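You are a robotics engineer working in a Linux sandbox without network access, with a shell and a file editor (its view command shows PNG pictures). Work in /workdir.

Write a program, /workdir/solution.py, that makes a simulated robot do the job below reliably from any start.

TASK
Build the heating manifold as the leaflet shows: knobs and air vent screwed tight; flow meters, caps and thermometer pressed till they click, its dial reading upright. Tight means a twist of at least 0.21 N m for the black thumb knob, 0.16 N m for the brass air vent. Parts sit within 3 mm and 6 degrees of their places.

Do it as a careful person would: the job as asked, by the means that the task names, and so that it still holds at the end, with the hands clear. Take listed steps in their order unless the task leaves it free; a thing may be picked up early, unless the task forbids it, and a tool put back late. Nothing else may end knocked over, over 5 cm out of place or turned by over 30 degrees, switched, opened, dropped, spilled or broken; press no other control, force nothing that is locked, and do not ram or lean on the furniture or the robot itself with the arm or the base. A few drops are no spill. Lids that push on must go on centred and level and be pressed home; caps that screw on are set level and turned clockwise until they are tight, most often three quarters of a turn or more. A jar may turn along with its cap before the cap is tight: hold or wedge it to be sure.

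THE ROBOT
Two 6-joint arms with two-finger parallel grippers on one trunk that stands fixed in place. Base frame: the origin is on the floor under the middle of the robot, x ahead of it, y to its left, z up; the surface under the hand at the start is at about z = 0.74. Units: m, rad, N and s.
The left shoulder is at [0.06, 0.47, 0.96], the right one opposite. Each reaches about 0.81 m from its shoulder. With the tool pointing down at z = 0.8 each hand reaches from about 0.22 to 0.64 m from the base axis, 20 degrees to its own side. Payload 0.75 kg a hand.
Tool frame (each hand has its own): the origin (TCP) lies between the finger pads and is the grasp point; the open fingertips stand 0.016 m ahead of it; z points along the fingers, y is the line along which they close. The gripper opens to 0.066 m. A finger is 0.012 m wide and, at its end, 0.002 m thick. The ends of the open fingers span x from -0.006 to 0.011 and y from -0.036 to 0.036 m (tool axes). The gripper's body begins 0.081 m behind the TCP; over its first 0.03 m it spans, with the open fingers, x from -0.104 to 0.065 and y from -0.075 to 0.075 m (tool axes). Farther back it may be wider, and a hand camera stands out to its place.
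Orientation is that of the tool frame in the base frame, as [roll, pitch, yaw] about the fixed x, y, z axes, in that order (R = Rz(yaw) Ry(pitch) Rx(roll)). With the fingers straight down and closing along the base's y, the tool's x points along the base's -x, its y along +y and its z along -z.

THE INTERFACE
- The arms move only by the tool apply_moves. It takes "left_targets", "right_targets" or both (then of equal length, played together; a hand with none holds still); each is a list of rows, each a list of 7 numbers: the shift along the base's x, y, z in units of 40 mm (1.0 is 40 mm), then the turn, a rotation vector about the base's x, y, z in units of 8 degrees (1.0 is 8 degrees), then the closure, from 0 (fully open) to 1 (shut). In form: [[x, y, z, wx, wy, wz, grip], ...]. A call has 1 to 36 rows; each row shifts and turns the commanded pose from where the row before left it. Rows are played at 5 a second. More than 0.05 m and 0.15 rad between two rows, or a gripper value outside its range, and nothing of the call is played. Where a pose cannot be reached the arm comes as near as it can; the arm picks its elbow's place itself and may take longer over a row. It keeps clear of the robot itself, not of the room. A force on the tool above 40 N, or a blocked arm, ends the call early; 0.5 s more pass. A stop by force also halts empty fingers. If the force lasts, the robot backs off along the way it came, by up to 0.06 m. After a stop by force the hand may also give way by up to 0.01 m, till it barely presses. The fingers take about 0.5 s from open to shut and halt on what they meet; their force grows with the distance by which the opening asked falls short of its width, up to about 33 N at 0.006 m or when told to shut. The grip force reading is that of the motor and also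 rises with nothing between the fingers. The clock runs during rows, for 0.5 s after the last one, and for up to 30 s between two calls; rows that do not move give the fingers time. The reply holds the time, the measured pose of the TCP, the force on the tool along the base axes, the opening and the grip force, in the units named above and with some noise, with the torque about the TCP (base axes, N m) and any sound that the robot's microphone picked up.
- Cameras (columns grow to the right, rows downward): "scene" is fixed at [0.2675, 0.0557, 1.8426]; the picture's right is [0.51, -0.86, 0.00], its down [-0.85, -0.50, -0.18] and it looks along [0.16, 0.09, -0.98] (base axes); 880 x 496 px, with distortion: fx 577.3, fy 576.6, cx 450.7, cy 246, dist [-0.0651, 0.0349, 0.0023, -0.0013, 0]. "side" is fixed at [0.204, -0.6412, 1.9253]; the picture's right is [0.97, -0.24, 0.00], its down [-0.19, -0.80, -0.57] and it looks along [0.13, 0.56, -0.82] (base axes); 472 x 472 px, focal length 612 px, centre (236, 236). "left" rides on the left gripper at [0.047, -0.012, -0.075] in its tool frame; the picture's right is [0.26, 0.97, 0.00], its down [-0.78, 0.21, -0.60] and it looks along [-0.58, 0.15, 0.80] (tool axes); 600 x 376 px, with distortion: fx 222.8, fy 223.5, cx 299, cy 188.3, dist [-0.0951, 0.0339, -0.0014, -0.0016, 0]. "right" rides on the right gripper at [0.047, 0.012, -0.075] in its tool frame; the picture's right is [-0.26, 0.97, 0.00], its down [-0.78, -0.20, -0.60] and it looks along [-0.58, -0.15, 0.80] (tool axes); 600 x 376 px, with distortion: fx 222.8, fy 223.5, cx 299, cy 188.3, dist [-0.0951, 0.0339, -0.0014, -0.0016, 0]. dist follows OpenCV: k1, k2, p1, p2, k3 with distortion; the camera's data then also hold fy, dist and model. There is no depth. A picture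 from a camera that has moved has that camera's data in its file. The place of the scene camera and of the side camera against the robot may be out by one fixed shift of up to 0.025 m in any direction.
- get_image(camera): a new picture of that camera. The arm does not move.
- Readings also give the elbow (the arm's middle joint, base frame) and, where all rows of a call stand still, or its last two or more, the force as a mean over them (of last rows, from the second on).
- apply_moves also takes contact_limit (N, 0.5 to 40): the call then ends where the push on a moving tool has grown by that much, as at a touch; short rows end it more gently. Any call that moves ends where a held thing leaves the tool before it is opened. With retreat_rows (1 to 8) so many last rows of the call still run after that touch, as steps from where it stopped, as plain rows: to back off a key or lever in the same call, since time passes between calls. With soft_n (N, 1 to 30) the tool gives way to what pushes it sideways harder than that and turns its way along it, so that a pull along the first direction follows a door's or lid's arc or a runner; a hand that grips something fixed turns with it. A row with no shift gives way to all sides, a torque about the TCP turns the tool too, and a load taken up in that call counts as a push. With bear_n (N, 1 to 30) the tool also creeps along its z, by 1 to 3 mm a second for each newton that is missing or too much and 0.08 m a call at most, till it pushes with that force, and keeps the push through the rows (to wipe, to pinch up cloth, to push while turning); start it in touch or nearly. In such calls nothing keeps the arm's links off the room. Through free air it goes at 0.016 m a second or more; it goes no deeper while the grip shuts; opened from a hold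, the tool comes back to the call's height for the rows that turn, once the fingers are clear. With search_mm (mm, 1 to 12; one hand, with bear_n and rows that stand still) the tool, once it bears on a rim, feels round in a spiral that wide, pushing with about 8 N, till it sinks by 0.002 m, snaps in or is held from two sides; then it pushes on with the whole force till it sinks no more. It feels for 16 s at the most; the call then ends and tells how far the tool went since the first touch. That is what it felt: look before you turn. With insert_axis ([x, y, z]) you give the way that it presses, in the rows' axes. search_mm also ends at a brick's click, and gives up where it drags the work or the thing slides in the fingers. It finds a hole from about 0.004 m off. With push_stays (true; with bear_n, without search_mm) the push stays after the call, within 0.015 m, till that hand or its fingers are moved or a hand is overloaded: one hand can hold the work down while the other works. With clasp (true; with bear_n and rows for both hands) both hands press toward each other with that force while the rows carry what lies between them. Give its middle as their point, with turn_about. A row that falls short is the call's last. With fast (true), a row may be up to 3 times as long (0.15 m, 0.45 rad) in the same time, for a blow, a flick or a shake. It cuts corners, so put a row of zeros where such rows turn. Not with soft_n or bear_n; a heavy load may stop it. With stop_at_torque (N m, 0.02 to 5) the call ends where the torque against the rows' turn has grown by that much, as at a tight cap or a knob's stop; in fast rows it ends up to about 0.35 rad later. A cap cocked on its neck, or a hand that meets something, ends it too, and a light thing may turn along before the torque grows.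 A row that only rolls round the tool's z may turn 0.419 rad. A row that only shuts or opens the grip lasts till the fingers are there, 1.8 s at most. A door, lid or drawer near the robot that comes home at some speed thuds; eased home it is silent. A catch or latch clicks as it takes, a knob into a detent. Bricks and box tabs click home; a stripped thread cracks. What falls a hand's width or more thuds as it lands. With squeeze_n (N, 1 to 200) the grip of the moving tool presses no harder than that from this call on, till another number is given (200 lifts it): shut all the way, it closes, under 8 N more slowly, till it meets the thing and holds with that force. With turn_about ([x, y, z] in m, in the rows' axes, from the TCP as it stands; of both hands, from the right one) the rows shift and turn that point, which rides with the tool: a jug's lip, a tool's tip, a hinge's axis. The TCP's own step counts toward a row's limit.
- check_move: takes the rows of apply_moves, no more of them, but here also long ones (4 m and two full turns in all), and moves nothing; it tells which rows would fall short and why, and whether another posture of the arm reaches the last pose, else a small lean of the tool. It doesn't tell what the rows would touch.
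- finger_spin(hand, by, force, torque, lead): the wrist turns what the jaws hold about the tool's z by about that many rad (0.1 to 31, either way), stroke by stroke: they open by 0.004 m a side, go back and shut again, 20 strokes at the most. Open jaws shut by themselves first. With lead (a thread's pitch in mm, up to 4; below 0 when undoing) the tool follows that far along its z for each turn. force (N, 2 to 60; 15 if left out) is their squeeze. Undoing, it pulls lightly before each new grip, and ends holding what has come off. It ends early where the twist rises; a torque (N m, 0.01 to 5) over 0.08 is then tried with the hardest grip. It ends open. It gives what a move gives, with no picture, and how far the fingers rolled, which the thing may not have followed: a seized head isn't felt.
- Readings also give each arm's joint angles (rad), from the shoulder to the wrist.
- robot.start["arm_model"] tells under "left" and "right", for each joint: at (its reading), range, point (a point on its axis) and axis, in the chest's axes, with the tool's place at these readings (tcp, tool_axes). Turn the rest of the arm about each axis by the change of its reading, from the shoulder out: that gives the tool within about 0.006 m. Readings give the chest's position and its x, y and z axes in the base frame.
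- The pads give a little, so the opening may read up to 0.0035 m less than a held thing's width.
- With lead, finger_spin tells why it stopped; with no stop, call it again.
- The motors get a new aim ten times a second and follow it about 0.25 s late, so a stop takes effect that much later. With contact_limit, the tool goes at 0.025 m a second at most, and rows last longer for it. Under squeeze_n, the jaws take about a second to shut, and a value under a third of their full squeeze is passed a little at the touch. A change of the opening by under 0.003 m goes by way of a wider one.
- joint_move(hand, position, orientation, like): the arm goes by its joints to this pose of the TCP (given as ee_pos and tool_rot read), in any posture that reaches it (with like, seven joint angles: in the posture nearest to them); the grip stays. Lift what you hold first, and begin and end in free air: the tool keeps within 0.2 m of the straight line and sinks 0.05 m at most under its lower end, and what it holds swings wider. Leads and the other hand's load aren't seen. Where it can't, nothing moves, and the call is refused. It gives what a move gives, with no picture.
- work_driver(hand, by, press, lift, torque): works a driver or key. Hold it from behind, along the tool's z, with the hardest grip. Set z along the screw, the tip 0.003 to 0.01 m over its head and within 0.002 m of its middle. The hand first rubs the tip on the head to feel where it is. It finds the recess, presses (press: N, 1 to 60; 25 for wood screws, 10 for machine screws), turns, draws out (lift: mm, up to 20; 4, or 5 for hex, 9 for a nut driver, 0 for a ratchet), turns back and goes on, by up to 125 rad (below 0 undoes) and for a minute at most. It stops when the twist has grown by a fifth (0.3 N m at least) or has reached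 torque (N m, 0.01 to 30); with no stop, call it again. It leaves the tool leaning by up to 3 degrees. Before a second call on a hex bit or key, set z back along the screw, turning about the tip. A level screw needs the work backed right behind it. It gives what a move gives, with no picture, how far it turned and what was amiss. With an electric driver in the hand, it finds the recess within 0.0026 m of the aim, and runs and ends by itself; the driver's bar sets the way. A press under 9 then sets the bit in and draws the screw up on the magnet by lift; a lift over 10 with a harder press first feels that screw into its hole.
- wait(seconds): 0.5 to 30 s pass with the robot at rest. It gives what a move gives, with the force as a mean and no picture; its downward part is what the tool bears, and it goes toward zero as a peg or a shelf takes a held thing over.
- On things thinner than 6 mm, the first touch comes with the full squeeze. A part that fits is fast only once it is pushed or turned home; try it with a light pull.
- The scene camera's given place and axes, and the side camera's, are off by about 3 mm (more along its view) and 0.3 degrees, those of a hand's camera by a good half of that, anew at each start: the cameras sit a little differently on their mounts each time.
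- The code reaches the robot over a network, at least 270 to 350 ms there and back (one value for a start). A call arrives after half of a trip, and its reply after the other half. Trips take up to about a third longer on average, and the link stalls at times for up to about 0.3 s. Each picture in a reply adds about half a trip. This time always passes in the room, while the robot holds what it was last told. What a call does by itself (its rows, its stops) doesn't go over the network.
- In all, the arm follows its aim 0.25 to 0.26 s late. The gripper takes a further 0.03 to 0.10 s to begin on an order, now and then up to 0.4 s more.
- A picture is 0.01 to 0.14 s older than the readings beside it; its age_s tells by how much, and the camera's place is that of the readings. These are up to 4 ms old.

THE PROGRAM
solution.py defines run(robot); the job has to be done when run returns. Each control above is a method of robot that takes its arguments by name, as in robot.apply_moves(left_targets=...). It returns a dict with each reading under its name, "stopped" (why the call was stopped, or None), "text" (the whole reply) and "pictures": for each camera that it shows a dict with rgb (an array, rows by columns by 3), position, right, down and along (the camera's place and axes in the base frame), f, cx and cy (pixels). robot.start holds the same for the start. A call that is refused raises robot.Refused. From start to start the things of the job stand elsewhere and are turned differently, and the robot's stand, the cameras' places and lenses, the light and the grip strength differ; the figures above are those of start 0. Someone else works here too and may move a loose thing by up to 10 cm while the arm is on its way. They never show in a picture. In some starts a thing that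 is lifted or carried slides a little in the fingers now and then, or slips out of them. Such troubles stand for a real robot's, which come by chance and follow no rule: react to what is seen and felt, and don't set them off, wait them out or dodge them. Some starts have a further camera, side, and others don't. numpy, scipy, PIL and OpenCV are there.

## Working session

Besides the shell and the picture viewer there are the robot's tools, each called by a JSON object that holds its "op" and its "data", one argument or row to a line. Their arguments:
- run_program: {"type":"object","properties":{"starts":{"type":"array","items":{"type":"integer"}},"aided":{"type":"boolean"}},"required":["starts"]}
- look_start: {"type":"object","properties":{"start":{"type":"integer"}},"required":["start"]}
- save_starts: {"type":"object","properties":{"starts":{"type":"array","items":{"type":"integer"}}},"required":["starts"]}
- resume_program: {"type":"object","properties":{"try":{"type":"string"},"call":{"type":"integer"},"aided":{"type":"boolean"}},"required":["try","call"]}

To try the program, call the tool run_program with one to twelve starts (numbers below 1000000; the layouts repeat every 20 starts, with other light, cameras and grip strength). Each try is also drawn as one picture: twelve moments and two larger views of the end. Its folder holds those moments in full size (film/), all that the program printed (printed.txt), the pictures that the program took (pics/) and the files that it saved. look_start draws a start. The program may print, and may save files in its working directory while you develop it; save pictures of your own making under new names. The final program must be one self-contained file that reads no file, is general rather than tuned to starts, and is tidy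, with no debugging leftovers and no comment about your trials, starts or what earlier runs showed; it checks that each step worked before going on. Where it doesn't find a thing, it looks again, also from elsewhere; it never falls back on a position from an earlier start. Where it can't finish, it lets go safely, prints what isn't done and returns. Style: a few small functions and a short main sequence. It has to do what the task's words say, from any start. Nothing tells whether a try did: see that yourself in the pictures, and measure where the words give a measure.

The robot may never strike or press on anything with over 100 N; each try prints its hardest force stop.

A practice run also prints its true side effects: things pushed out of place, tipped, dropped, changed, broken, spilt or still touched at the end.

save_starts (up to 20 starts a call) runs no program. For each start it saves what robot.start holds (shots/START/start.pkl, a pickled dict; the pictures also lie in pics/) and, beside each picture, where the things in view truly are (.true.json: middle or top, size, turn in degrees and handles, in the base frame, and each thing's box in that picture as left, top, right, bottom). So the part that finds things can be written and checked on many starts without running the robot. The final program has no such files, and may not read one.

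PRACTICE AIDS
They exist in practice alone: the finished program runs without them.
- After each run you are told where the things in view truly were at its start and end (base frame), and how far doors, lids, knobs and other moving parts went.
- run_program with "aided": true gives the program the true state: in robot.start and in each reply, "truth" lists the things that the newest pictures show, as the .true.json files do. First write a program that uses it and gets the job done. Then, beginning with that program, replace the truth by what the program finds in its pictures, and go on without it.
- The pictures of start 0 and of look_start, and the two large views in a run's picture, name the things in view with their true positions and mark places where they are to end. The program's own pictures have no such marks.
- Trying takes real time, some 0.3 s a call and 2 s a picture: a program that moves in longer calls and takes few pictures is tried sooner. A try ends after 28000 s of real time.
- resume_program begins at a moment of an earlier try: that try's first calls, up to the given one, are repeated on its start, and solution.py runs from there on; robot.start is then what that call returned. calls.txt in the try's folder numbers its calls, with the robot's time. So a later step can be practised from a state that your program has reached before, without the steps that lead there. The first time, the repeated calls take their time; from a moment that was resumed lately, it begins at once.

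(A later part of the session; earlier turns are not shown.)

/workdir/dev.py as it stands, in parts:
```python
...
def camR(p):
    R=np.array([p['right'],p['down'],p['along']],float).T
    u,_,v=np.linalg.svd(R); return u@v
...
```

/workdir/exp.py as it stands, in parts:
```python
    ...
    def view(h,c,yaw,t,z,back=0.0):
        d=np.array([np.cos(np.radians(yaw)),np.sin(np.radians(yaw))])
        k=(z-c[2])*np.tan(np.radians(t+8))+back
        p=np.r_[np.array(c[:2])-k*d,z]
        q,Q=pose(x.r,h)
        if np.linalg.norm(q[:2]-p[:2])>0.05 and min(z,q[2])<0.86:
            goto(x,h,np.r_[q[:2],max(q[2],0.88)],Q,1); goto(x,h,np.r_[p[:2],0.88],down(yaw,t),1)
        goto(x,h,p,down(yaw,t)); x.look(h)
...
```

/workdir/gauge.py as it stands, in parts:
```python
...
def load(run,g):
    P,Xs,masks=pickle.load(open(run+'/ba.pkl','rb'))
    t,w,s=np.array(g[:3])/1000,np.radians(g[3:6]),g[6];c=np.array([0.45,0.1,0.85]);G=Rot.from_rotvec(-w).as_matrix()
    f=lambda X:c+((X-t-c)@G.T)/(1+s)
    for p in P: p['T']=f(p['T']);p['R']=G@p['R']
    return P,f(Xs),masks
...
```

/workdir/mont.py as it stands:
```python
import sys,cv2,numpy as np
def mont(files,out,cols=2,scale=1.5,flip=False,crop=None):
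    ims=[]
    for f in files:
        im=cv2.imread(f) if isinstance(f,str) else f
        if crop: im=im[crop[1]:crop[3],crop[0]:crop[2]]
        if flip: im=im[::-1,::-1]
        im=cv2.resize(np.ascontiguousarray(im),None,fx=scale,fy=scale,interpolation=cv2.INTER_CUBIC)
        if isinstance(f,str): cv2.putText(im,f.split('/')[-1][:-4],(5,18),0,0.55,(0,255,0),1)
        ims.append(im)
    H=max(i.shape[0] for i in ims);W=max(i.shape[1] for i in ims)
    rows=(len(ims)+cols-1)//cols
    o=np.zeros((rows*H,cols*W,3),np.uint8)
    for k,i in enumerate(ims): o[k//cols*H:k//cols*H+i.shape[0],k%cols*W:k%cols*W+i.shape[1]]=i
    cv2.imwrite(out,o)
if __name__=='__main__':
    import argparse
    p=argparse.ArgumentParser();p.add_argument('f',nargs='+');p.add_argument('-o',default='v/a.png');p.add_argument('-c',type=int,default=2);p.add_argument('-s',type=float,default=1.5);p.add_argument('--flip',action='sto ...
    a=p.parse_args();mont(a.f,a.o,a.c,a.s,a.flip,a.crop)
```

View /workdir/v/a.png

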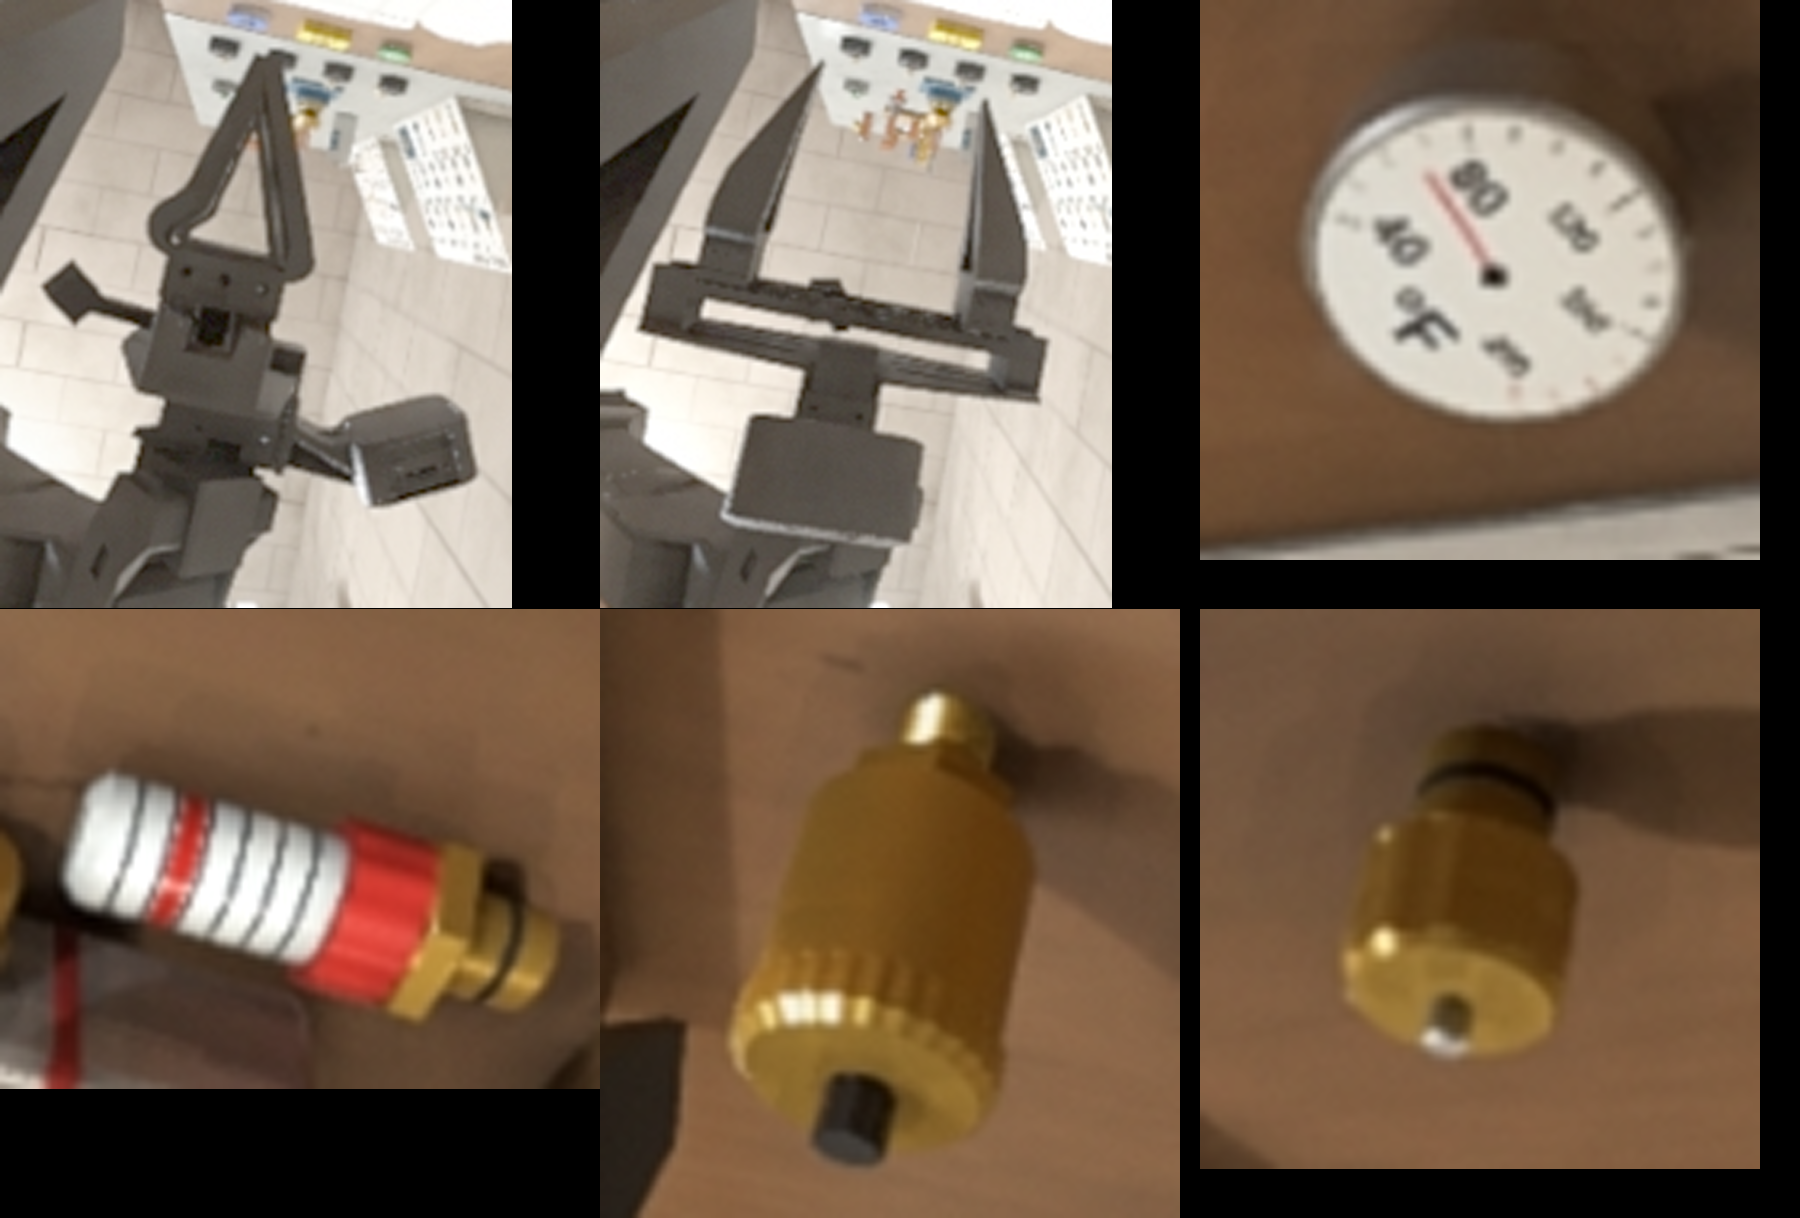

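```bash
mkdir -p /workdir/src; cd /workdir; cat > src/a_geometry.py <<'EOF'
"""Builds the heating manifold: bars, bridges, knobs, vent, flow meters, inserts, caps, thermometer.

Every part has a small solid model. The scene camera finds the parts roughly; the hand cameras
fit the models' edges to place them exactly, and calibrate the arms against the base plate.
Poses are 4 x 4 matrices in metres; the models' measures are in millimetres.
"""
import itertools

import cv2
import numpy as np
from scipy.spatial.transform import Rotation

MM = 0.001
DEG = np.pi / 180
BENCH = 0.74
HANDS = ("left", "right")


class Trouble(Exception):
    """A step did not work out."""


# ---------------------------------------------------------------- poses

def pose(position=(0, 0, 0), turn=(0, 0, 0)):
    """Pose from a position and a rotation vector."""
    matrix = np.eye(4)
    matrix[:3, :3] = cv2.Rodrigues(np.array(turn, float))[0]
    matrix[:3, 3] = position
    return matrix


def inverse(matrix):
    result = np.eye(4)
    result[:3, :3] = matrix[:3, :3].T
    result[:3, 3] = -matrix[:3, 3] @ matrix[:3, :3]
    return result


def apply(matrix, points):
    return np.asarray(points) @ matrix[:3, :3].T + matrix[:3, 3]


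def nudged(matrix, step):
    """The pose shifted by step[:3] and turned about its own origin by step[3:], in the outer axes."""
    result = pose(matrix[:3, 3] + step[:3], step[3:])
    result[:3, :3] = result[:3, :3] @ matrix[:3, :3]
    return result


def raised(matrix, height):
    return nudged(matrix, (0, 0, height, 0, 0, 0))


def difference(goal, start):
    """The step that nudges start into goal."""
    turn = Rotation.from_matrix(goal[:3, :3] @ start[:3, :3].T).as_rotvec()
    return np.r_[goal[:3, 3] - start[:3, 3], turn]


def lever(offset):
    """Maps a step of a pose to the step of a pose that rides with it at this offset."""
    result = np.eye(6)
    result[:3, 3:] = np.cross(np.eye(3), offset).T
    return result


def unit(vectors):
    return vectors / (np.linalg.norm(vectors, axis=-1, keepdims=True) + 1e-12)


def yaw_of(matrix):
    return np.arctan2(matrix[1, 0], matrix[0, 0])


def spread(xy, z, lean, yaw):
    """Covariance of a step, from standard deviations in millimetres and degrees."""
    return np.diag(np.square([xy * MM, xy * MM, z * MM, lean * DEG, lean * DEG, yaw * DEG]))


# ---------------------------------------------------------------- solid models

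BLUE, RED, BRASS, GREY, WHITE, DARK = range(6)


def block(colour, x, y, z):
    (x0, x1), (y0, y1), (z0, z1) = sorted(x), sorted(y), sorted(z)
    ring = [(x0, y0), (x1, y0), (x1, y1), (x0, y1)]
    return colour, np.c_[ring, [z0] * 4], np.c_[ring, [z1] * 4]


def drum(colour, radius, z, at=(0, 0), sides=20, top_radius=None):
    angles = np.arange(sides) * 2 * np.pi / sides
    ring = np.c_[np.cos(angles), np.sin(angles)]
    return (colour, np.c_[at + ring * radius, [z[0]] * sides],
            np.c_[at + ring * (top_radius or radius), [z[1]] * sides])


def moved(solid, position=(0, 0, 0), turn=(0, 0, 0)):
    colour, lower, upper = solid
    return colour, apply(pose(position, turn), lower), apply(pose(position, turn), upper)


class Model:
    """Convex prisms, each (colour, lower ring, upper ring), with points sampled along their edges."""

    def __init__(self, solids, spacing=2.0):
        self.solids = solids
        planes, samples, self.first_plane = [], [], []
        for index, (colour, lower, upper) in enumerate(solids):
            sides = unit(np.cross(np.roll(lower, -1, 0) - lower, upper - lower))
            bottom = -unit(np.cross(lower, np.roll(lower, -1, 0)).sum(0))
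            top = unit(np.cross(upper, np.roll(upper, -1, 0)).sum(0))
            self.first_plane.append(len(planes))
            planes += [np.r_[n, -n @ p * MM] for n, p in zip([*sides, bottom, top], [*lower, lower[0], upper[0]])]
            for i in range(len(lower)):
                for a, b, faces, sharp in ((lower[i - 1], lower[i], (bottom, sides[i - 1]), True),
                                           (upper[i - 1], upper[i], (top, sides[i - 1]), True),
                                           (lower[i], upper[i], (sides[i - 1], sides[i]), len(lower) < 8)):
                    count = int(np.linalg.norm(b - a) / spacing + 0.877) or 1
                    samples += [np.r_[(a + (b - a) * (k + 0.5) / count) * MM, (b - a) / count * MM, *faces,
                                      sharp, colour, index] for k in range(count)]
        self.planes = np.array(planes, np.float32)
        samples = np.array(samples)
        colours = np.array([solid[0] for solid in solids])
        touching = (self.depths(samples[:, :3]) < 0.05 * MM) & (samples[:, 14:] != np.arange(len(solids)))
        samples = samples[~(touching & (samples[:, 13:14] == colours)).any(1)]
        self.points, self.spans, self.face_a, self.face_b = (samples[:, i:i + 3] for i in (0, 3, 6, 9))
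        self.sharp, self.colour = samples[:, 12] > 0, samples[:, 13].astype(int)
        self.corners = np.vstack([ring for solid in solids for ring in solid[1:]]) * MM
        self.low, self.high = self.corners.min(0), self.corners.max(0)

    def heights(self, points):
        return np.asarray(points, np.float32) @ self.planes[:, :3].T + self.planes[:, 3]

    def depths(self, points):
        """About how far each point lies outside each solid."""
        return np.maximum.reduceat(self.heights(points), self.first_plane, axis=1)

    def hides(self, points, eye, margin=-0.3 * MM):
        """Which points cannot be seen from the eye."""
        start, end = self.heights(points) - margin, self.heights(eye) - margin
        with np.errstate(divide="ignore", invalid="ignore"):
            crossing = start / (start - end)
        enter = np.maximum.reduceat(np.where(start > 0, np.where(end > 0, 2, crossing), 0), self.first_plane, axis=1)
        leave = np.minimum.reduceat(np.where((start <= 0) & (end > 0), crossing, 1), self.first_plane, axis=1)
        return (enter < leave).any(1)
EOF
cat > src/c_vision.py <<'EOF'


# ---------------------------------------------------------------- pictures and edge fitting

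# For each colour: how its outline shows in log red, green and blue (inside minus outside), and
# how much a mere step in brightness counts.
CONTRAST = np.array([(-0.7, 0, 0.7), (1.1, -1.1, 0), (0.3, 1.2, -1.5), (-1.3, 0, 1.3), (-0.6, 0.4, 1.0), (-1.0, -0.4, 0.7)])
SHADING = np.array([0.15, 0.15, 0.25, 0.8, 0.3, 0.3])


class View:
    """A picture with its lens and the believed pose of its camera."""

    def __init__(self, picture, camera, occluders=()):
        self.rgb, self.camera, self.occluders = picture["rgb"], camera, list(occluders)
        self.focal = np.array([picture["f"], picture.get("fy", picture["f"])])
        self.centre = np.array([picture["cx"], picture["cy"]])
        self.distortion = np.array(picture.get("dist", np.zeros(5)), float)
        self.size = np.array(self.rgb.shape[1::-1])
        self.logs = np.log(self.rgb.astype(np.float32) + 14)
        self.slopes = {}

    def project(self, points):
        local = apply(inverse(self.camera), points)
        flat = np.clip(local[..., :2] / np.maximum(local[..., 2:], 1e-3), -3, 3)
        x, y = flat[..., 0], flat[..., 1]
        k1, k2, p1, p2, k3 = self.distortion
        r2 = x * x + y * y
        scale = 1 + r2 * (k1 + r2 * (k2 + r2 * k3))
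        bent = np.stack([x * scale + 2 * p1 * x * y + p2 * (r2 + 2 * x * x),
                         y * scale + 2 * p2 * x * y + p1 * (r2 + 2 * y * y)], -1)
        return self.centre + self.focal * bent

    def on_level(self, pixel, z):
        """The point at height z that shows at this pixel."""
        matrix = np.array([[self.focal[0], 0, self.centre[0]], [0, self.focal[1], self.centre[1]], [0, 0, 1]])
        flat = cv2.undistortPoints(np.array([[pixel]], float), matrix, self.distortion).ravel()
        ray = self.camera[:3, :3] @ np.r_[flat, 1]
        return self.camera[:3, 3] + ray * (z - self.camera[2, 3]) / ray[2]

    def sees(self, points):
        pixels = self.project(points)
        seen = ((pixels > 3) & (pixels < self.size - 4)).all(1)
        for model, place in self.occluders:
            back = inverse(place)
            seen[seen] = ~model.hides(apply(back, points[seen]), apply(back, self.camera[:3, 3]), 0.4 * MM)
        return seen

    def slope(self, blur):
        """Gradients of the colours' contrasts and of the brightness, scaled to the height of a step."""
        if blur not in self.slopes:
            smooth = cv2.GaussianBlur(self.logs, (0, 0), blur) * (2.5 * np.hypot(blur, 0.9))
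            mixed = smooth @ np.vstack([CONTRAST, [1 / 3] * 3]).T.astype(np.float32)
            self.slopes[blur] = np.stack(np.gradient(mixed, axis=(1, 0)), -1)
        return self.slopes[blur]


class Outline:
    """The edge points of a posed model that a view can see, and how they move with the pose."""

    def __init__(self, view, model, place, most=500):
        eye = apply(inverse(place), view.camera[:3, 3])
        sight = eye - model.points
        front_a, front_b = (sight * model.face_a).sum(1) > 0, (sight * model.face_b).sum(1) > 0
        index = np.flatnonzero((front_a != front_b) | (front_a & model.sharp))
        points = apply(place, model.points[index])
        along = view.project(points + model.spans[index] @ place[:3, :3].T) - view.project(points)
        length = np.linalg.norm(along, axis=1)
        self.whole = length.sum()
        self.stride = max(1.5, self.whole / (2 * most))
        pick = np.flatnonzero(np.diff(np.floor(np.cumsum(length) / self.stride), prepend=0) > 0)
        pick = pick[~model.hides(model.points[index[pick]], eye)]
        self.possible = len(pick)
        pick = pick[view.sees(points[pick])]
        self.index, points, along = index[pick], points[pick], unit(along[pick])
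        self.pixels = view.project(points)
        shifts = np.stack([view.project(points + 1e-5 * axis) - self.pixels for axis in np.eye(3)], -1) / 1e-5
        self.motion = np.concatenate([shifts, np.cross((points - place[:3, 3])[:, None], shifts)], -1)
        outward = np.cross(model.spans[self.index], sight[self.index])
        outward *= np.sign((outward * (model.face_a + model.face_b)[self.index]).sum(1))[:, None]
        normals = along[:, ::-1] * (1, -1)
        self.normals = normals * np.sign(np.einsum("ni,nij,nj->n", normals, shifts, outward @ place[:3, :3].T))[:, None]
        self.colour = model.colour[self.index]
        self.rim = (front_a != front_b)[self.index]
        self.weight = np.where(self.rim, 1.0, 0.4)

    def strength(self, view, pixels, blur):
        """How much the picture looks like each edge point's kind of edge at these pixels (..., n, 2)."""
        slope = view.slope(blur)
        column, row = np.moveaxis(np.clip(pixels + 0.5, 0, view.size - 1).astype(int), -1, 0)
        colour = -(slope[row, column, self.colour] * self.normals).sum(-1)
        shade = np.abs((slope[row, column, -1] * self.normals).sum(-1))
        return np.tanh(1.5 * np.where(self.rim, np.maximum(colour, 0) + SHADING[self.colour] * shade, shade))

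    def profiles(self, view, offsets):
        """Edge strength, interpolated, at these distances along each point's normal."""
        grid = (self.pixels[:, None] + offsets[:, None] * self.normals[:, None]).astype(np.float32)
        rise = np.gradient(cv2.remap(view.logs, grid, None, cv2.INTER_CUBIC, borderMode=cv2.BORDER_REPLICATE), offsets, axis=1)
        rise = cv2.GaussianBlur(rise, (9, 1), 2)
        colour = np.maximum(-np.einsum("nsc,nc->ns", rise, CONTRAST[self.colour]), 0)
        shade = np.abs(rise.mean(2))
        return 3 * np.where(self.rim[:, None], colour + SHADING[self.colour, None] * shade, shade)

    def offsets(self, view, reach):
        """For each point, the distance to the likeliest edge near it and that edge's weight."""
        steps = np.arange(-2 * reach - 1.5, 2 * reach + 1.6, 0.25)
        profile = self.profiles(view, steps)
        peaks = (profile >= np.roll(profile, 1, 1)) & (profile > np.roll(profile, -1, 1))
        peaks[:, [0, -1]] = False
        merit = peaks * np.tanh(1.5 * profile) * np.exp(-0.5 * (steps / reach) ** 2)
        best = np.clip(merit.argmax(1), 1, len(steps) - 2)
        before, at, after = (profile[np.arange(len(best)), best + k] for k in (-1, 0, 1))
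        fine = np.clip(0.5 * (after - before) / np.maximum(2 * at - before - after, 1e-6), -0.5, 0.5)
        return steps[best] + 0.25 * fine, merit.max(1) * self.weight


class Fit:
    """A model's pose in a view: the score tells how well its edges show, the share how much of it is in sight."""

    def __init__(self, view, model, guess, prior):
        self.view, self.model, self.guess = view, model, guess
        self.place, self.prior = guess, prior + 1e-14 * np.eye(6)
        self.score, self.share, self.information = 0.0, 0.0, np.zeros((6, 6))
        if self.search():
            self.polish()

    def search(self, draws=1500):
        """Draws poses from the prior and narrows down on the best of them, from blurred edges to sharp ones."""
        random = np.random.default_rng(0)
        root, stiffness = np.linalg.cholesky(self.prior), np.linalg.inv(self.prior)
        steps, centre = None, np.zeros(6)
        for _ in range(8):
            outline = Outline(self.view, self.model, nudged(self.guess, centre), 110)
            if len(outline.index) < 12:
                return False
            moves = outline.motion.reshape(-1, 6) / np.sqrt(len(outline.index))
            if steps is None:
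                width = np.linalg.norm(moves @ root)
                blur = 4 if width > 14 else 2 if width > 5 else 1
                steps = 1.3 * random.standard_normal((draws * (4 if width > 14 else 1), 6)) @ root.T
                steps[0] = 0
            else:
                cloud = np.linalg.inv(stiffness + moves.T @ moves * 6 / blur ** 2)
                steps = np.vstack([steps, np.repeat(steps, 15, 0) + random.multivariate_normal(np.zeros(6), cloud, 15 * len(steps), method="cholesky")])
            pixels = outline.pixels + ((steps - centre) @ outline.motion.reshape(-1, 6).T).reshape(len(steps), -1, 2)
            merit = outline.strength(self.view, pixels, blur) @ outline.weight / outline.weight.sum()
            merit -= 0.002 * np.einsum("ni,ij,nj->n", steps, stiffness, steps)
            steps = steps[np.argsort(-merit)[:30]]
            settled = np.linalg.norm(moves @ (steps[0] - centre)) < blur
            centre = steps[0]
            if settled and blur == 1:
                break
            blur = max(1, blur // 2) if settled else blur
        self.place = nudged(self.guess, centre)
        return True

    def polish(self):
        """Gauss-Newton steps on the distances to the nearest edges."""
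        stiffness = np.linalg.inv(self.prior)
        for reach in (1.8, 1.3, 1.0, 0.8, 0.8):
            outline = Outline(self.view, self.model, self.place)
            if len(outline.index) < 12:
                return
            offsets, weights = outline.offsets(self.view, reach)
            slopes = np.einsum("ni,nij->nj", outline.normals, outline.motion)
            weighted = slopes.T * weights * min(1.0, outline.stride / 8) / 0.5 ** 2
            self.information = weighted @ slopes
            pull = weighted @ offsets - stiffness @ difference(self.place, self.guess)
            self.place = nudged(self.place, np.linalg.solve(self.information + stiffness, pull))
        self.score = weights.sum() / outline.weight.sum()
        self.share = len(outline.index) / outline.possible
EOF
cat > core.py <<'EOF'
import glob
exec(''.join(open(f).read() for f in ['/workdir/src/a_geometry.py','/workdir/src/c_vision.py']))
from dev import camR,save,start,truth,Rot,pickle
def campose(p,R=None,T=None):
    M=np.eye(4);M[:3,:3]=camR(p) if R is None else R;M[:3,3]=p['position'] if T is None else T;return M
def draw(view,items,scale=2,crop=None,gamma=0.8):
    im=cv2.resize((255*(view.rgb/255.)**gamma).astype(np.uint8),None,fx=scale,fy=scale,interpolation=cv2.INTER_CUBIC)
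    for k,(m,T) in enumerate(items):
        o=Outline(view,m,T,3000)
        for p,r in zip(o.pixels,o.rim):
            q=((p+0.5)*scale-0.5).round().astype(int); im[q[1],q[0]]=(0,255,0) if r else (255,0,255)
    if crop is not None: im=im[max(0,int(crop[1]*scale)):int(crop[3]*scale),max(0,int(crop[0]*scale)):int(crop[2]*scale)]
    return np.ascontiguousarray(im[...,::-1])
def shape_fit(make,par,obs,free=None,rounds=(2,2,1.5,1.2,1,0.8,0.8,0.7),sig=1.0):
    """obs: list of [view,place,prior,guess]; joint fit of shape parameters and poses"""
    par=dict(par);keys=free or list(par);p0=dict(par)
    for reach in rounds:
        m=make(par);D=[]
        for k in keys:
            m2=make({**par,k:par[k]+1e-3}); D.append((m2.points-m.points)/1e-3 if m2.points.shape==m.points.shape else 0*m.points)
        D=np.stack(D,-1);n=len(keys);H=np.eye(n)/sig**2*0.1;g=-0.1*np.array([par[k]-p0[k] for k in keys])/sig**2;back=[]
        for ob in obs:
            v,T,pr,G=ob;o=Outline(v,m,T,800)
            if len(o.index)<12: back.append(None);continue
            off,w=o.offsets(v,reach);A=np.einsum('ni,nij->nj',o.normals,o.motion);B=np.einsum('nj,njk->nk',A[:,:3]@T[:3,:3],D[o.index]);w=w*min(1,o.stride/8)/0.25
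            S=np.linalg.inv(pr+1e-14*np.eye(6));Haa=(A.T*w)@A+S;Hab=(A.T*w)@B;ga=(A.T*w)@off-S@difference(T,G);K=np.linalg.inv(Haa)
            H+=(B.T*w)@B-Hab.T@K@Hab;g+=(B.T*w)@off-Hab.T@K@ga;back.append((K,Hab,ga))
        dx=np.linalg.solve(H,g)
        for k,d in zip(keys,dx): par[k]+=d
        for ob,b in zip(obs,back):
            if b: ob[1]=nudged(ob[1],b[0]@(b[2]-b[1]@dx))
    sd=np.sqrt(np.diag(np.linalg.inv(H)))
    print(', '.join('%s=%.2f(%.2f)'%(k,par[k],s) for k,s in zip(keys,sd)))
    return par
CAM={'left':(( 0.047,-0.012,-0.075)),'right':(0.047,0.012,-0.075)}
def toolpose(r,h):
    M=np.eye(4);M[:3,:3]=Rot.from_euler('xyz',r[h+'_tool_rot']).as_matrix();M[:3,3]=r[h+'_ee_pos'];return M
EOF
cat > /tmp/a.py <<'EOF'
from core import *
from mont import mont
L=pickle.load(open(f'runs/005_start20/log.pkl','rb'))
P=[dict(r['pictures'][c],last=r['last'],cam=c) for k,c,r in L if k=='pic']
for h in HANDS:
    M=[inverse(toolpose(start(s),h))@campose(start(s)['pictures'][h]) for s in range(20)]
    print(h,np.mean(M,0).round(4),np.std(M,0).round(4).max(), [(start(s)['pictures'][h]['f'],start(s)['pictures'][h]['cx'],start(s)['pictures'][h]['dist'][0]) for s in range(5)])
def finger(p,w):
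    out=[]
    for sg in(1,-1):
        xz=np.array([(p['a0'],p['zt']),(p['a1'],p['zt']),(p['b1'],-40),(p['b0'],-40)])
        th=np.array([p['t0'],p['t0'],p['t1'],p['t1']])
        inner=np.c_[xz[:,0],np.full(4,sg*(w*500+p['gap'])),xz[:,1]];outer=inner+np.outer(th,[0,sg,0])
        out.append((DARK,inner,outer) if sg>0 else (DARK,outer,inner))
    return Model(out)
par=dict(a0=-4,a1=4,zt=16,b0=-18,b1=22,t0=2,t1=22,gap=0)
ims=[]
for i in(0,2,3,47):
    p=P[i];h=p['cam'];v=View(p,inverse(toolpose(p['last'],h))@campose(p))
    ims.append(draw(v,[(finger(par,p['last'][h+'_gripper_width']),np.eye(4))],1.5,gamma=0.6))
mont(ims,'v/a.png',2,1)
EOF
python3 - < /tmp/a.py
```

```text
left [[ 2.559e-01 -7.758e-01 -5.767e-01  4.730e-02]
 [ 9.667e-01  2.054e-01  1.526e-01 -1.240e-02]
 [ 1.000e-04 -5.966e-01  8.025e-01 -7.540e-02]
 [ 0.000e+00  0.000e+00  0.000e+00  1.000e+00]] 0.0009 [(222.8, 299.0, np.float64(-0.0951)), (222.8, 299.0, np.float64(-0.0951)), (222.8, 299.0, np.float64(-0.0951)), (222.8, 299.0, np.float64(-0.0951)), (222.8, 299.0, np.float64(-0.0951))]
right [[-2.560e-01 -7.758e-01 -5.767e-01  4.730e-02]
 [ 9.667e-01 -2.054e-01 -1.529e-01  1.240e-02]
 [ 1.000e-04 -5.966e-01  8.026e-01 -7.570e-02]
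 [ 0.000e+00  0.000e+00  0.000e+00  1.000e+00]] 0.0009 [(222.8, 299.0, np.float64(-0.0951)), (222.8, 299.0, np.float64(-0.0951)), (222.8, 299.0, np.float64(-0.0951)), (222.8, 299.0, np.float64(-0.0951)), (222.8, 299.0, np.float64(-0.0951))]
```

View /workdir/v/a.png

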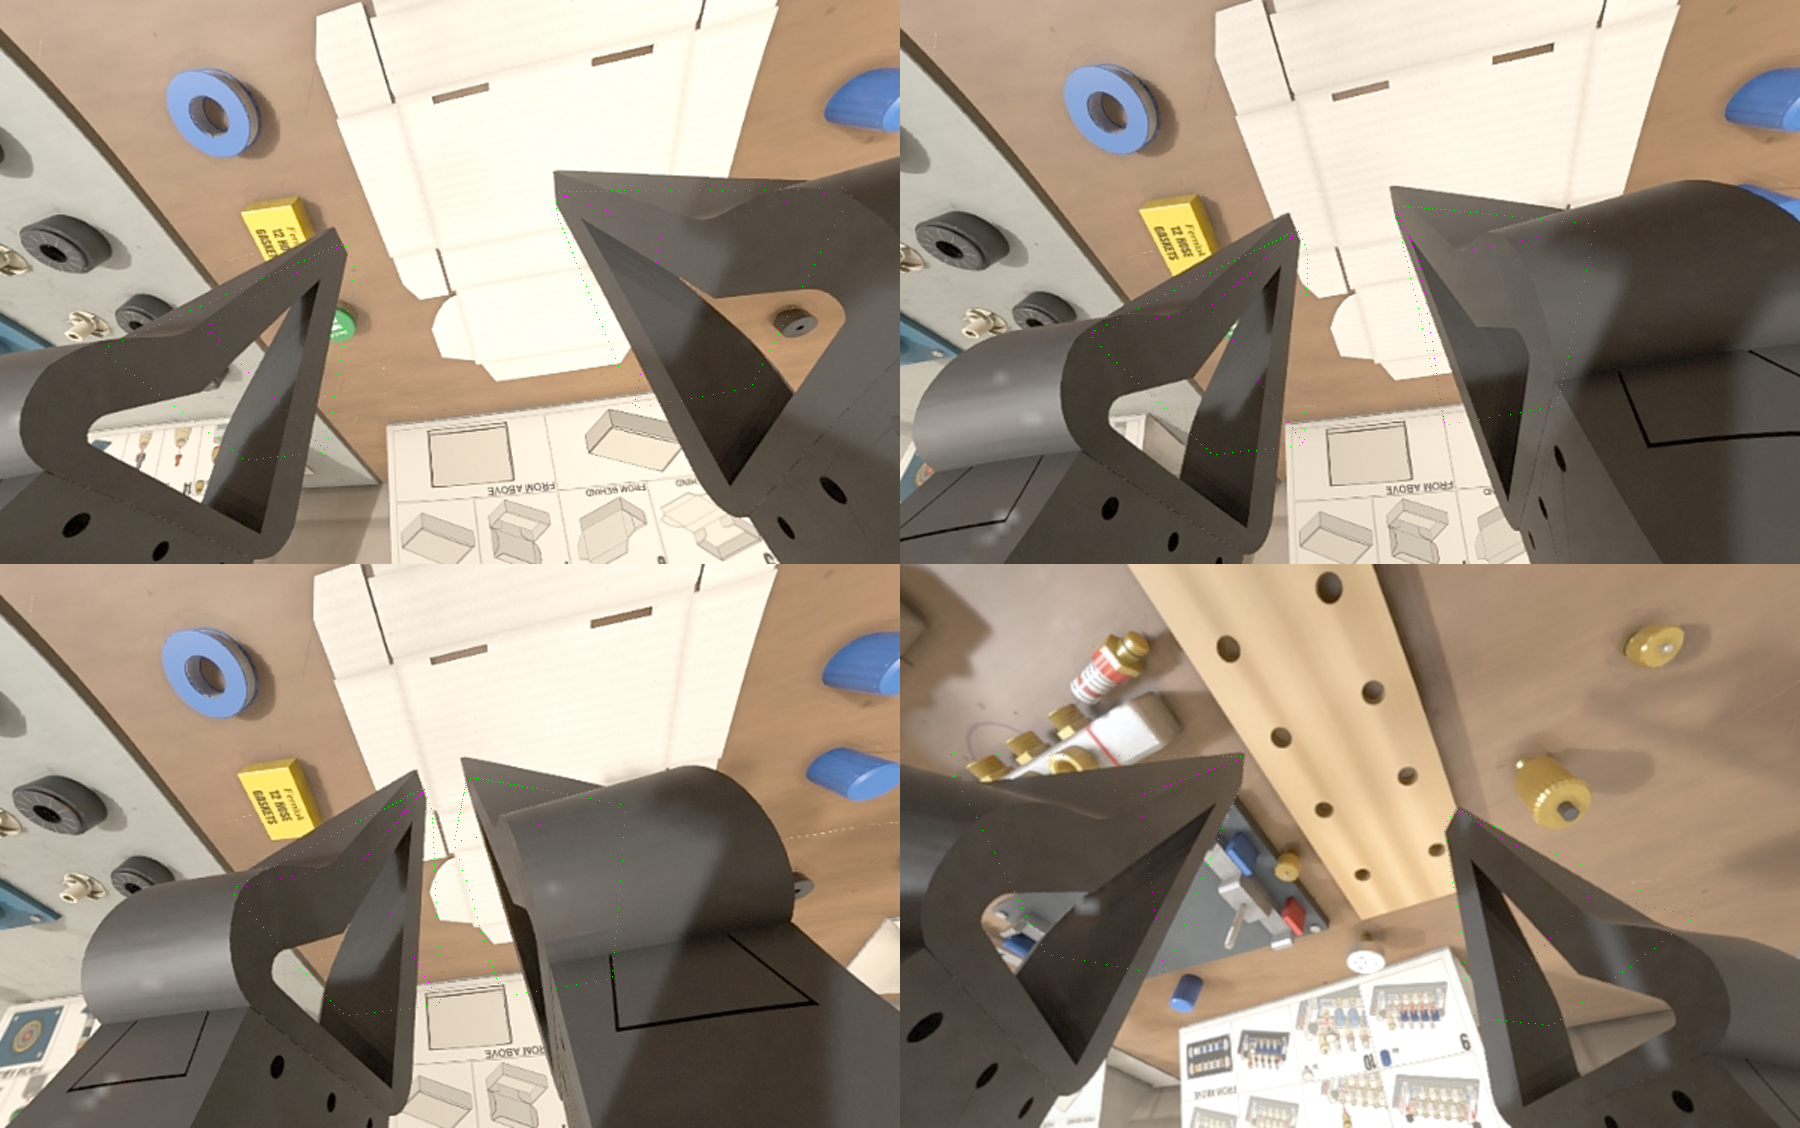

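```bash
cd /workdir; cat > /tmp/a.py <<'EOF'
from core import *
from mont import mont
ims=[]
for h in HANDS:
    st=np.array([start(s)['pictures'][h]['rgb'].astype(np.float32) for s in range(20)])
    im=(255*(st.mean(0)/255)**0.7).astype(np.uint8)[90:210,190:410,::-1]
    ims.append(cv2.resize(im,None,fx=4,fy=4,interpolation=cv2.INTER_CUBIC))
    print([(round(start(s)[h+'_gripper_width']*1000,1)) for s in range(20)])
    print([(start(s)['pictures'][h]['f'],start(s)['pictures'][h]['cx'],start(s)['pictures'][h]['cy']) for s in range(20)][::4])
mont(ims,'v/a.png',2,1)
EOF
python3 - < /tmp/a.py
```

```text
[65.6, 65.9, 65.9, 65.9, 66.1, 65.8, 66.2, 66.1, 66.2, 66.1, 66.0, 66.1, 66.1, 66.0, 66.0, 66.1, 65.8, 65.8, 65.6, 66.0]
[(222.8, 299.0, 188.3), (222.8, 299.0, 188.3), (222.8, 299.0, 188.3), (222.8, 299.0, 188.3), (222.8, 299.0, 188.3)]
[66.1, 66.1, 66.1, 65.9, 66.1, 66.1, 66.1, 66.0, 65.9, 66.0, 66.0, 65.9, 65.9, 66.0, 66.2, 65.8, 65.9, 66.0, 66.0, 65.9]
[(222.8, 299.0, 188.3), (222.8, 299.0, 188.3), (222.8, 299.0, 188.3), (222.8, 299.0, 188.3), (222.8, 299.0, 188.3)]
```

View /workdir/v/a.png

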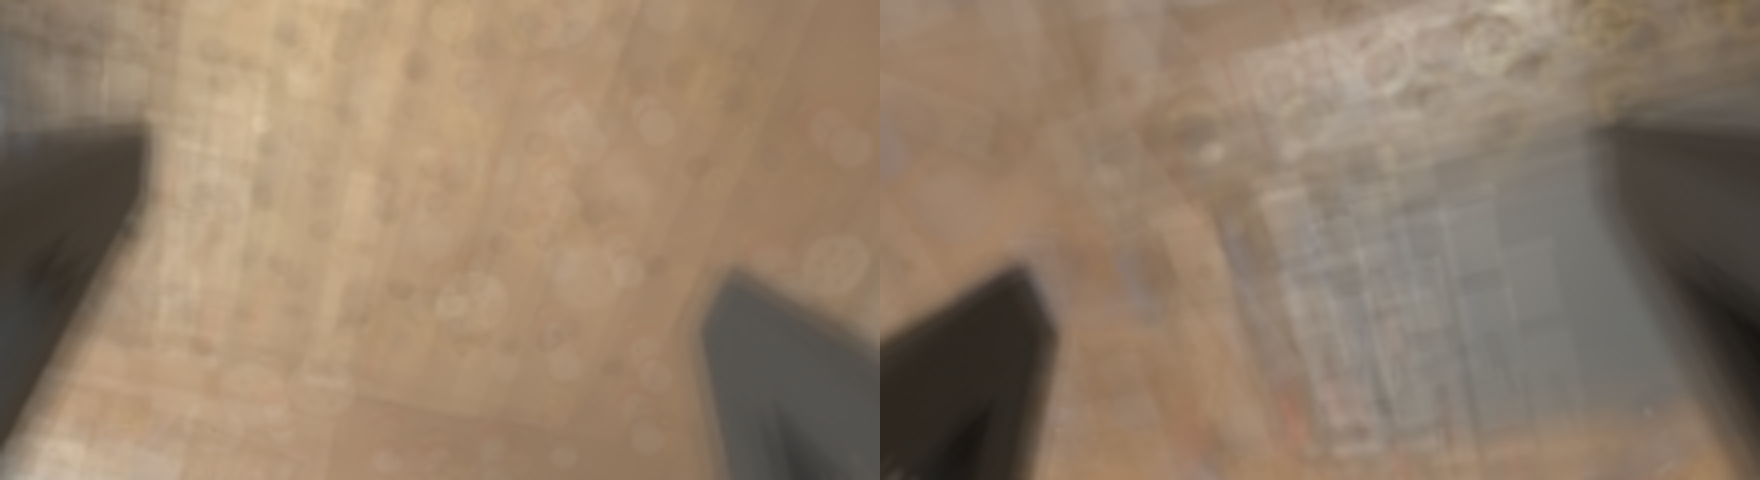

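```bash
cd /workdir; cat >> core.py <<'EOF'
def group_fit(make,par,groups,free=None,rounds=(3,2,2,1.5,1.2,1,0.8,0.8),sig=1.0):
    """groups: [[(view,arg),...],place,prior,guess]"""
    par=dict(par);keys=free or list(par);p0=dict(par)
    for reach in rounds:
        cache={};n=len(keys);H=np.eye(n)/sig**2*0.1;g=-0.1*np.array([par[k]-p0[k] for k in keys])/sig**2;back=[]
        for ob in groups:
            vs,T,pr,G=ob;S=np.linalg.inv(pr+1e-14*np.eye(6));Haa=S.copy();Hab=np.zeros((6,n));ga=-S@difference(T,G)
            for v,arg in vs:
                if arg not in cache:
                    m=make(par,arg);D=[]
                    for k in keys:
                        m2=make({**par,k:par[k]+1e-3},arg); D.append((m2.points-m.points)/1e-3 if m2.points.shape==m.points.shape else 0*m.points)
                    cache[arg]=m,np.stack(D,-1)
                m,D=cache[arg];o=Outline(v,m,T,800)
                if len(o.index)<12: continue
                off,w=o.offsets(v,reach);A=np.einsum('ni,nij->nj',o.normals,o.motion);B=np.einsum('nj,njk->nk',A[:,:3]@T[:3,:3],D[o.index]);w=w*min(1,o.stride/8)/0.25
                Haa+=(A.T*w)@A;Hab+=(A.T*w)@B;ga+=(A.T*w)@off;H+=(B.T*w)@B;g+=(B.T*w)@off
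            K=np.linalg.inv(Haa);H-=Hab.T@K@Hab;g-=Hab.T@K@ga;back.append((K,Hab,ga))
        dx=np.linalg.solve(H,g)
        for k,d in zip(keys,dx): par[k]+=d
        for ob,b in zip(groups,back): ob[1]=nudged(ob[1],b[0]@(b[2]-b[1]@dx))
    sd=np.sqrt(np.diag(np.linalg.inv(H)))
    print(', '.join('%s=%.2f(%.2f)'%(k,par[k],s) for k,s in zip(keys,sd)))
    return par
MOUNT={h:np.array([[s*0.256,-0.7758,-0.5767,0.0473],[0.9667,s*0.2054,s*0.1527,-s*0.0124],[0,-0.5966,0.8025,-0.0755],[0,0,0,1]]) for h,s in(('left',1),('right',-1))}
EOF
cat > /tmp/a.py <<'EOF'
from core import *
from mont import mont
L=pickle.load(open(f'runs/005_start20/log.pkl','rb'))
P=[dict(r['pictures'][c],last=r['last'],cam=c) for k,c,r in L if k=='pic']
def finger(p,w):
    out=[]
    for sg in(1,-1):
        xz=np.array([(p['a0'],p['zt']),(p['a1'],p['zt']),(p['b1'],-25),(p['b0'],-25)])
        th=np.array([p['t0'],p['t0'],p['t1'],p['t1']])
        inner=np.c_[xz[:,0],sg*(w*500+np.array([p['gap']]*2+[p['gap2']]*2)),xz[:,1]];outer=inner+np.outer(th,[0,sg,0])
        out.append((DARK,inner,outer) if sg>0 else (DARK,outer,inner))
    m=Model(out);k=m.points[:,2]>-0.0245
    for a in('points','spans','face_a','face_b','sharp','colour'): setattr(m,a,getattr(m,a)[k])
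    return m
par=dict(a0=-3,a1=4,zt=16,b0=-12,b1=18,t0=1.5,t1=15,gap=0,gap2=0)
G=[]
pr=spread(1.5,1.5,0.17,0.17)
for s in range(20):
    for h in HANDS:
        v=View(start(s)['pictures'][h],MOUNT[h]);f=Fit(v,finger(par,0.066),np.eye(4),pr*2)
        G.append([[(v,0.066)],f.place,pr,np.eye(4)])
for h,ii in(('right',range(4)),('left',range(53,57))):
    vs=[(View(P[i],MOUNT[h]),P[i]['last'][h+'_gripper_width']) for i in ii]
    f=Fit(vs[0][0],finger(par,0.066),np.eye(4),pr*2);G.append([vs,f.place,pr,np.eye(4)])
par=group_fit(finger,par,G,sig=3)
D=np.array([difference(g[1],np.eye(4)) for g in G]);print((D[:,:3]*1000).round(1)[-6:],D.mean(0)*1000,D.std(0)*1000)
ims=[]
for g,k in((G[-2],0),(G[-2],2),(G[-1],2),(G[3],0)):
    ims.append(draw(g[0][k][0],[(finger(par,g[0][k][1]),g[1])],3,(150,80,450,260),gamma=0.6))
mont(ims,'v/a.png',2,1)
EOF
time python3 - < /tmp/a.py
```

```text
a0=-1.23(0.26), a1=8.98(0.25), zt=15.79(0.31), b0=-15.42(0.31), b1=20.48(0.25), t0=-1.33(0.30), t1=15.67(0.41), gap=0.04(0.07), gap2=3.87(0.10)
[[ 1.8 -0.6 -1.9]
 [ 0.4 -2.1 -2.5]
 [ 0.2  1.1  0.9]
 [ 2.5  0.9 -1.3]
 [ 2.9 -0.4 -0. ]
 [-2.3  0.8 -0.2]] [ 0.00351712 -0.190142    0.00048171  0.4009239  -0.0046525  -0.16787507] [1.52188729 1.10850471 1.591539   0.80021331 0.50432567 1.42402413]
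real	0m9.790s
user	0m13.310s
sys	0m2.757s
```

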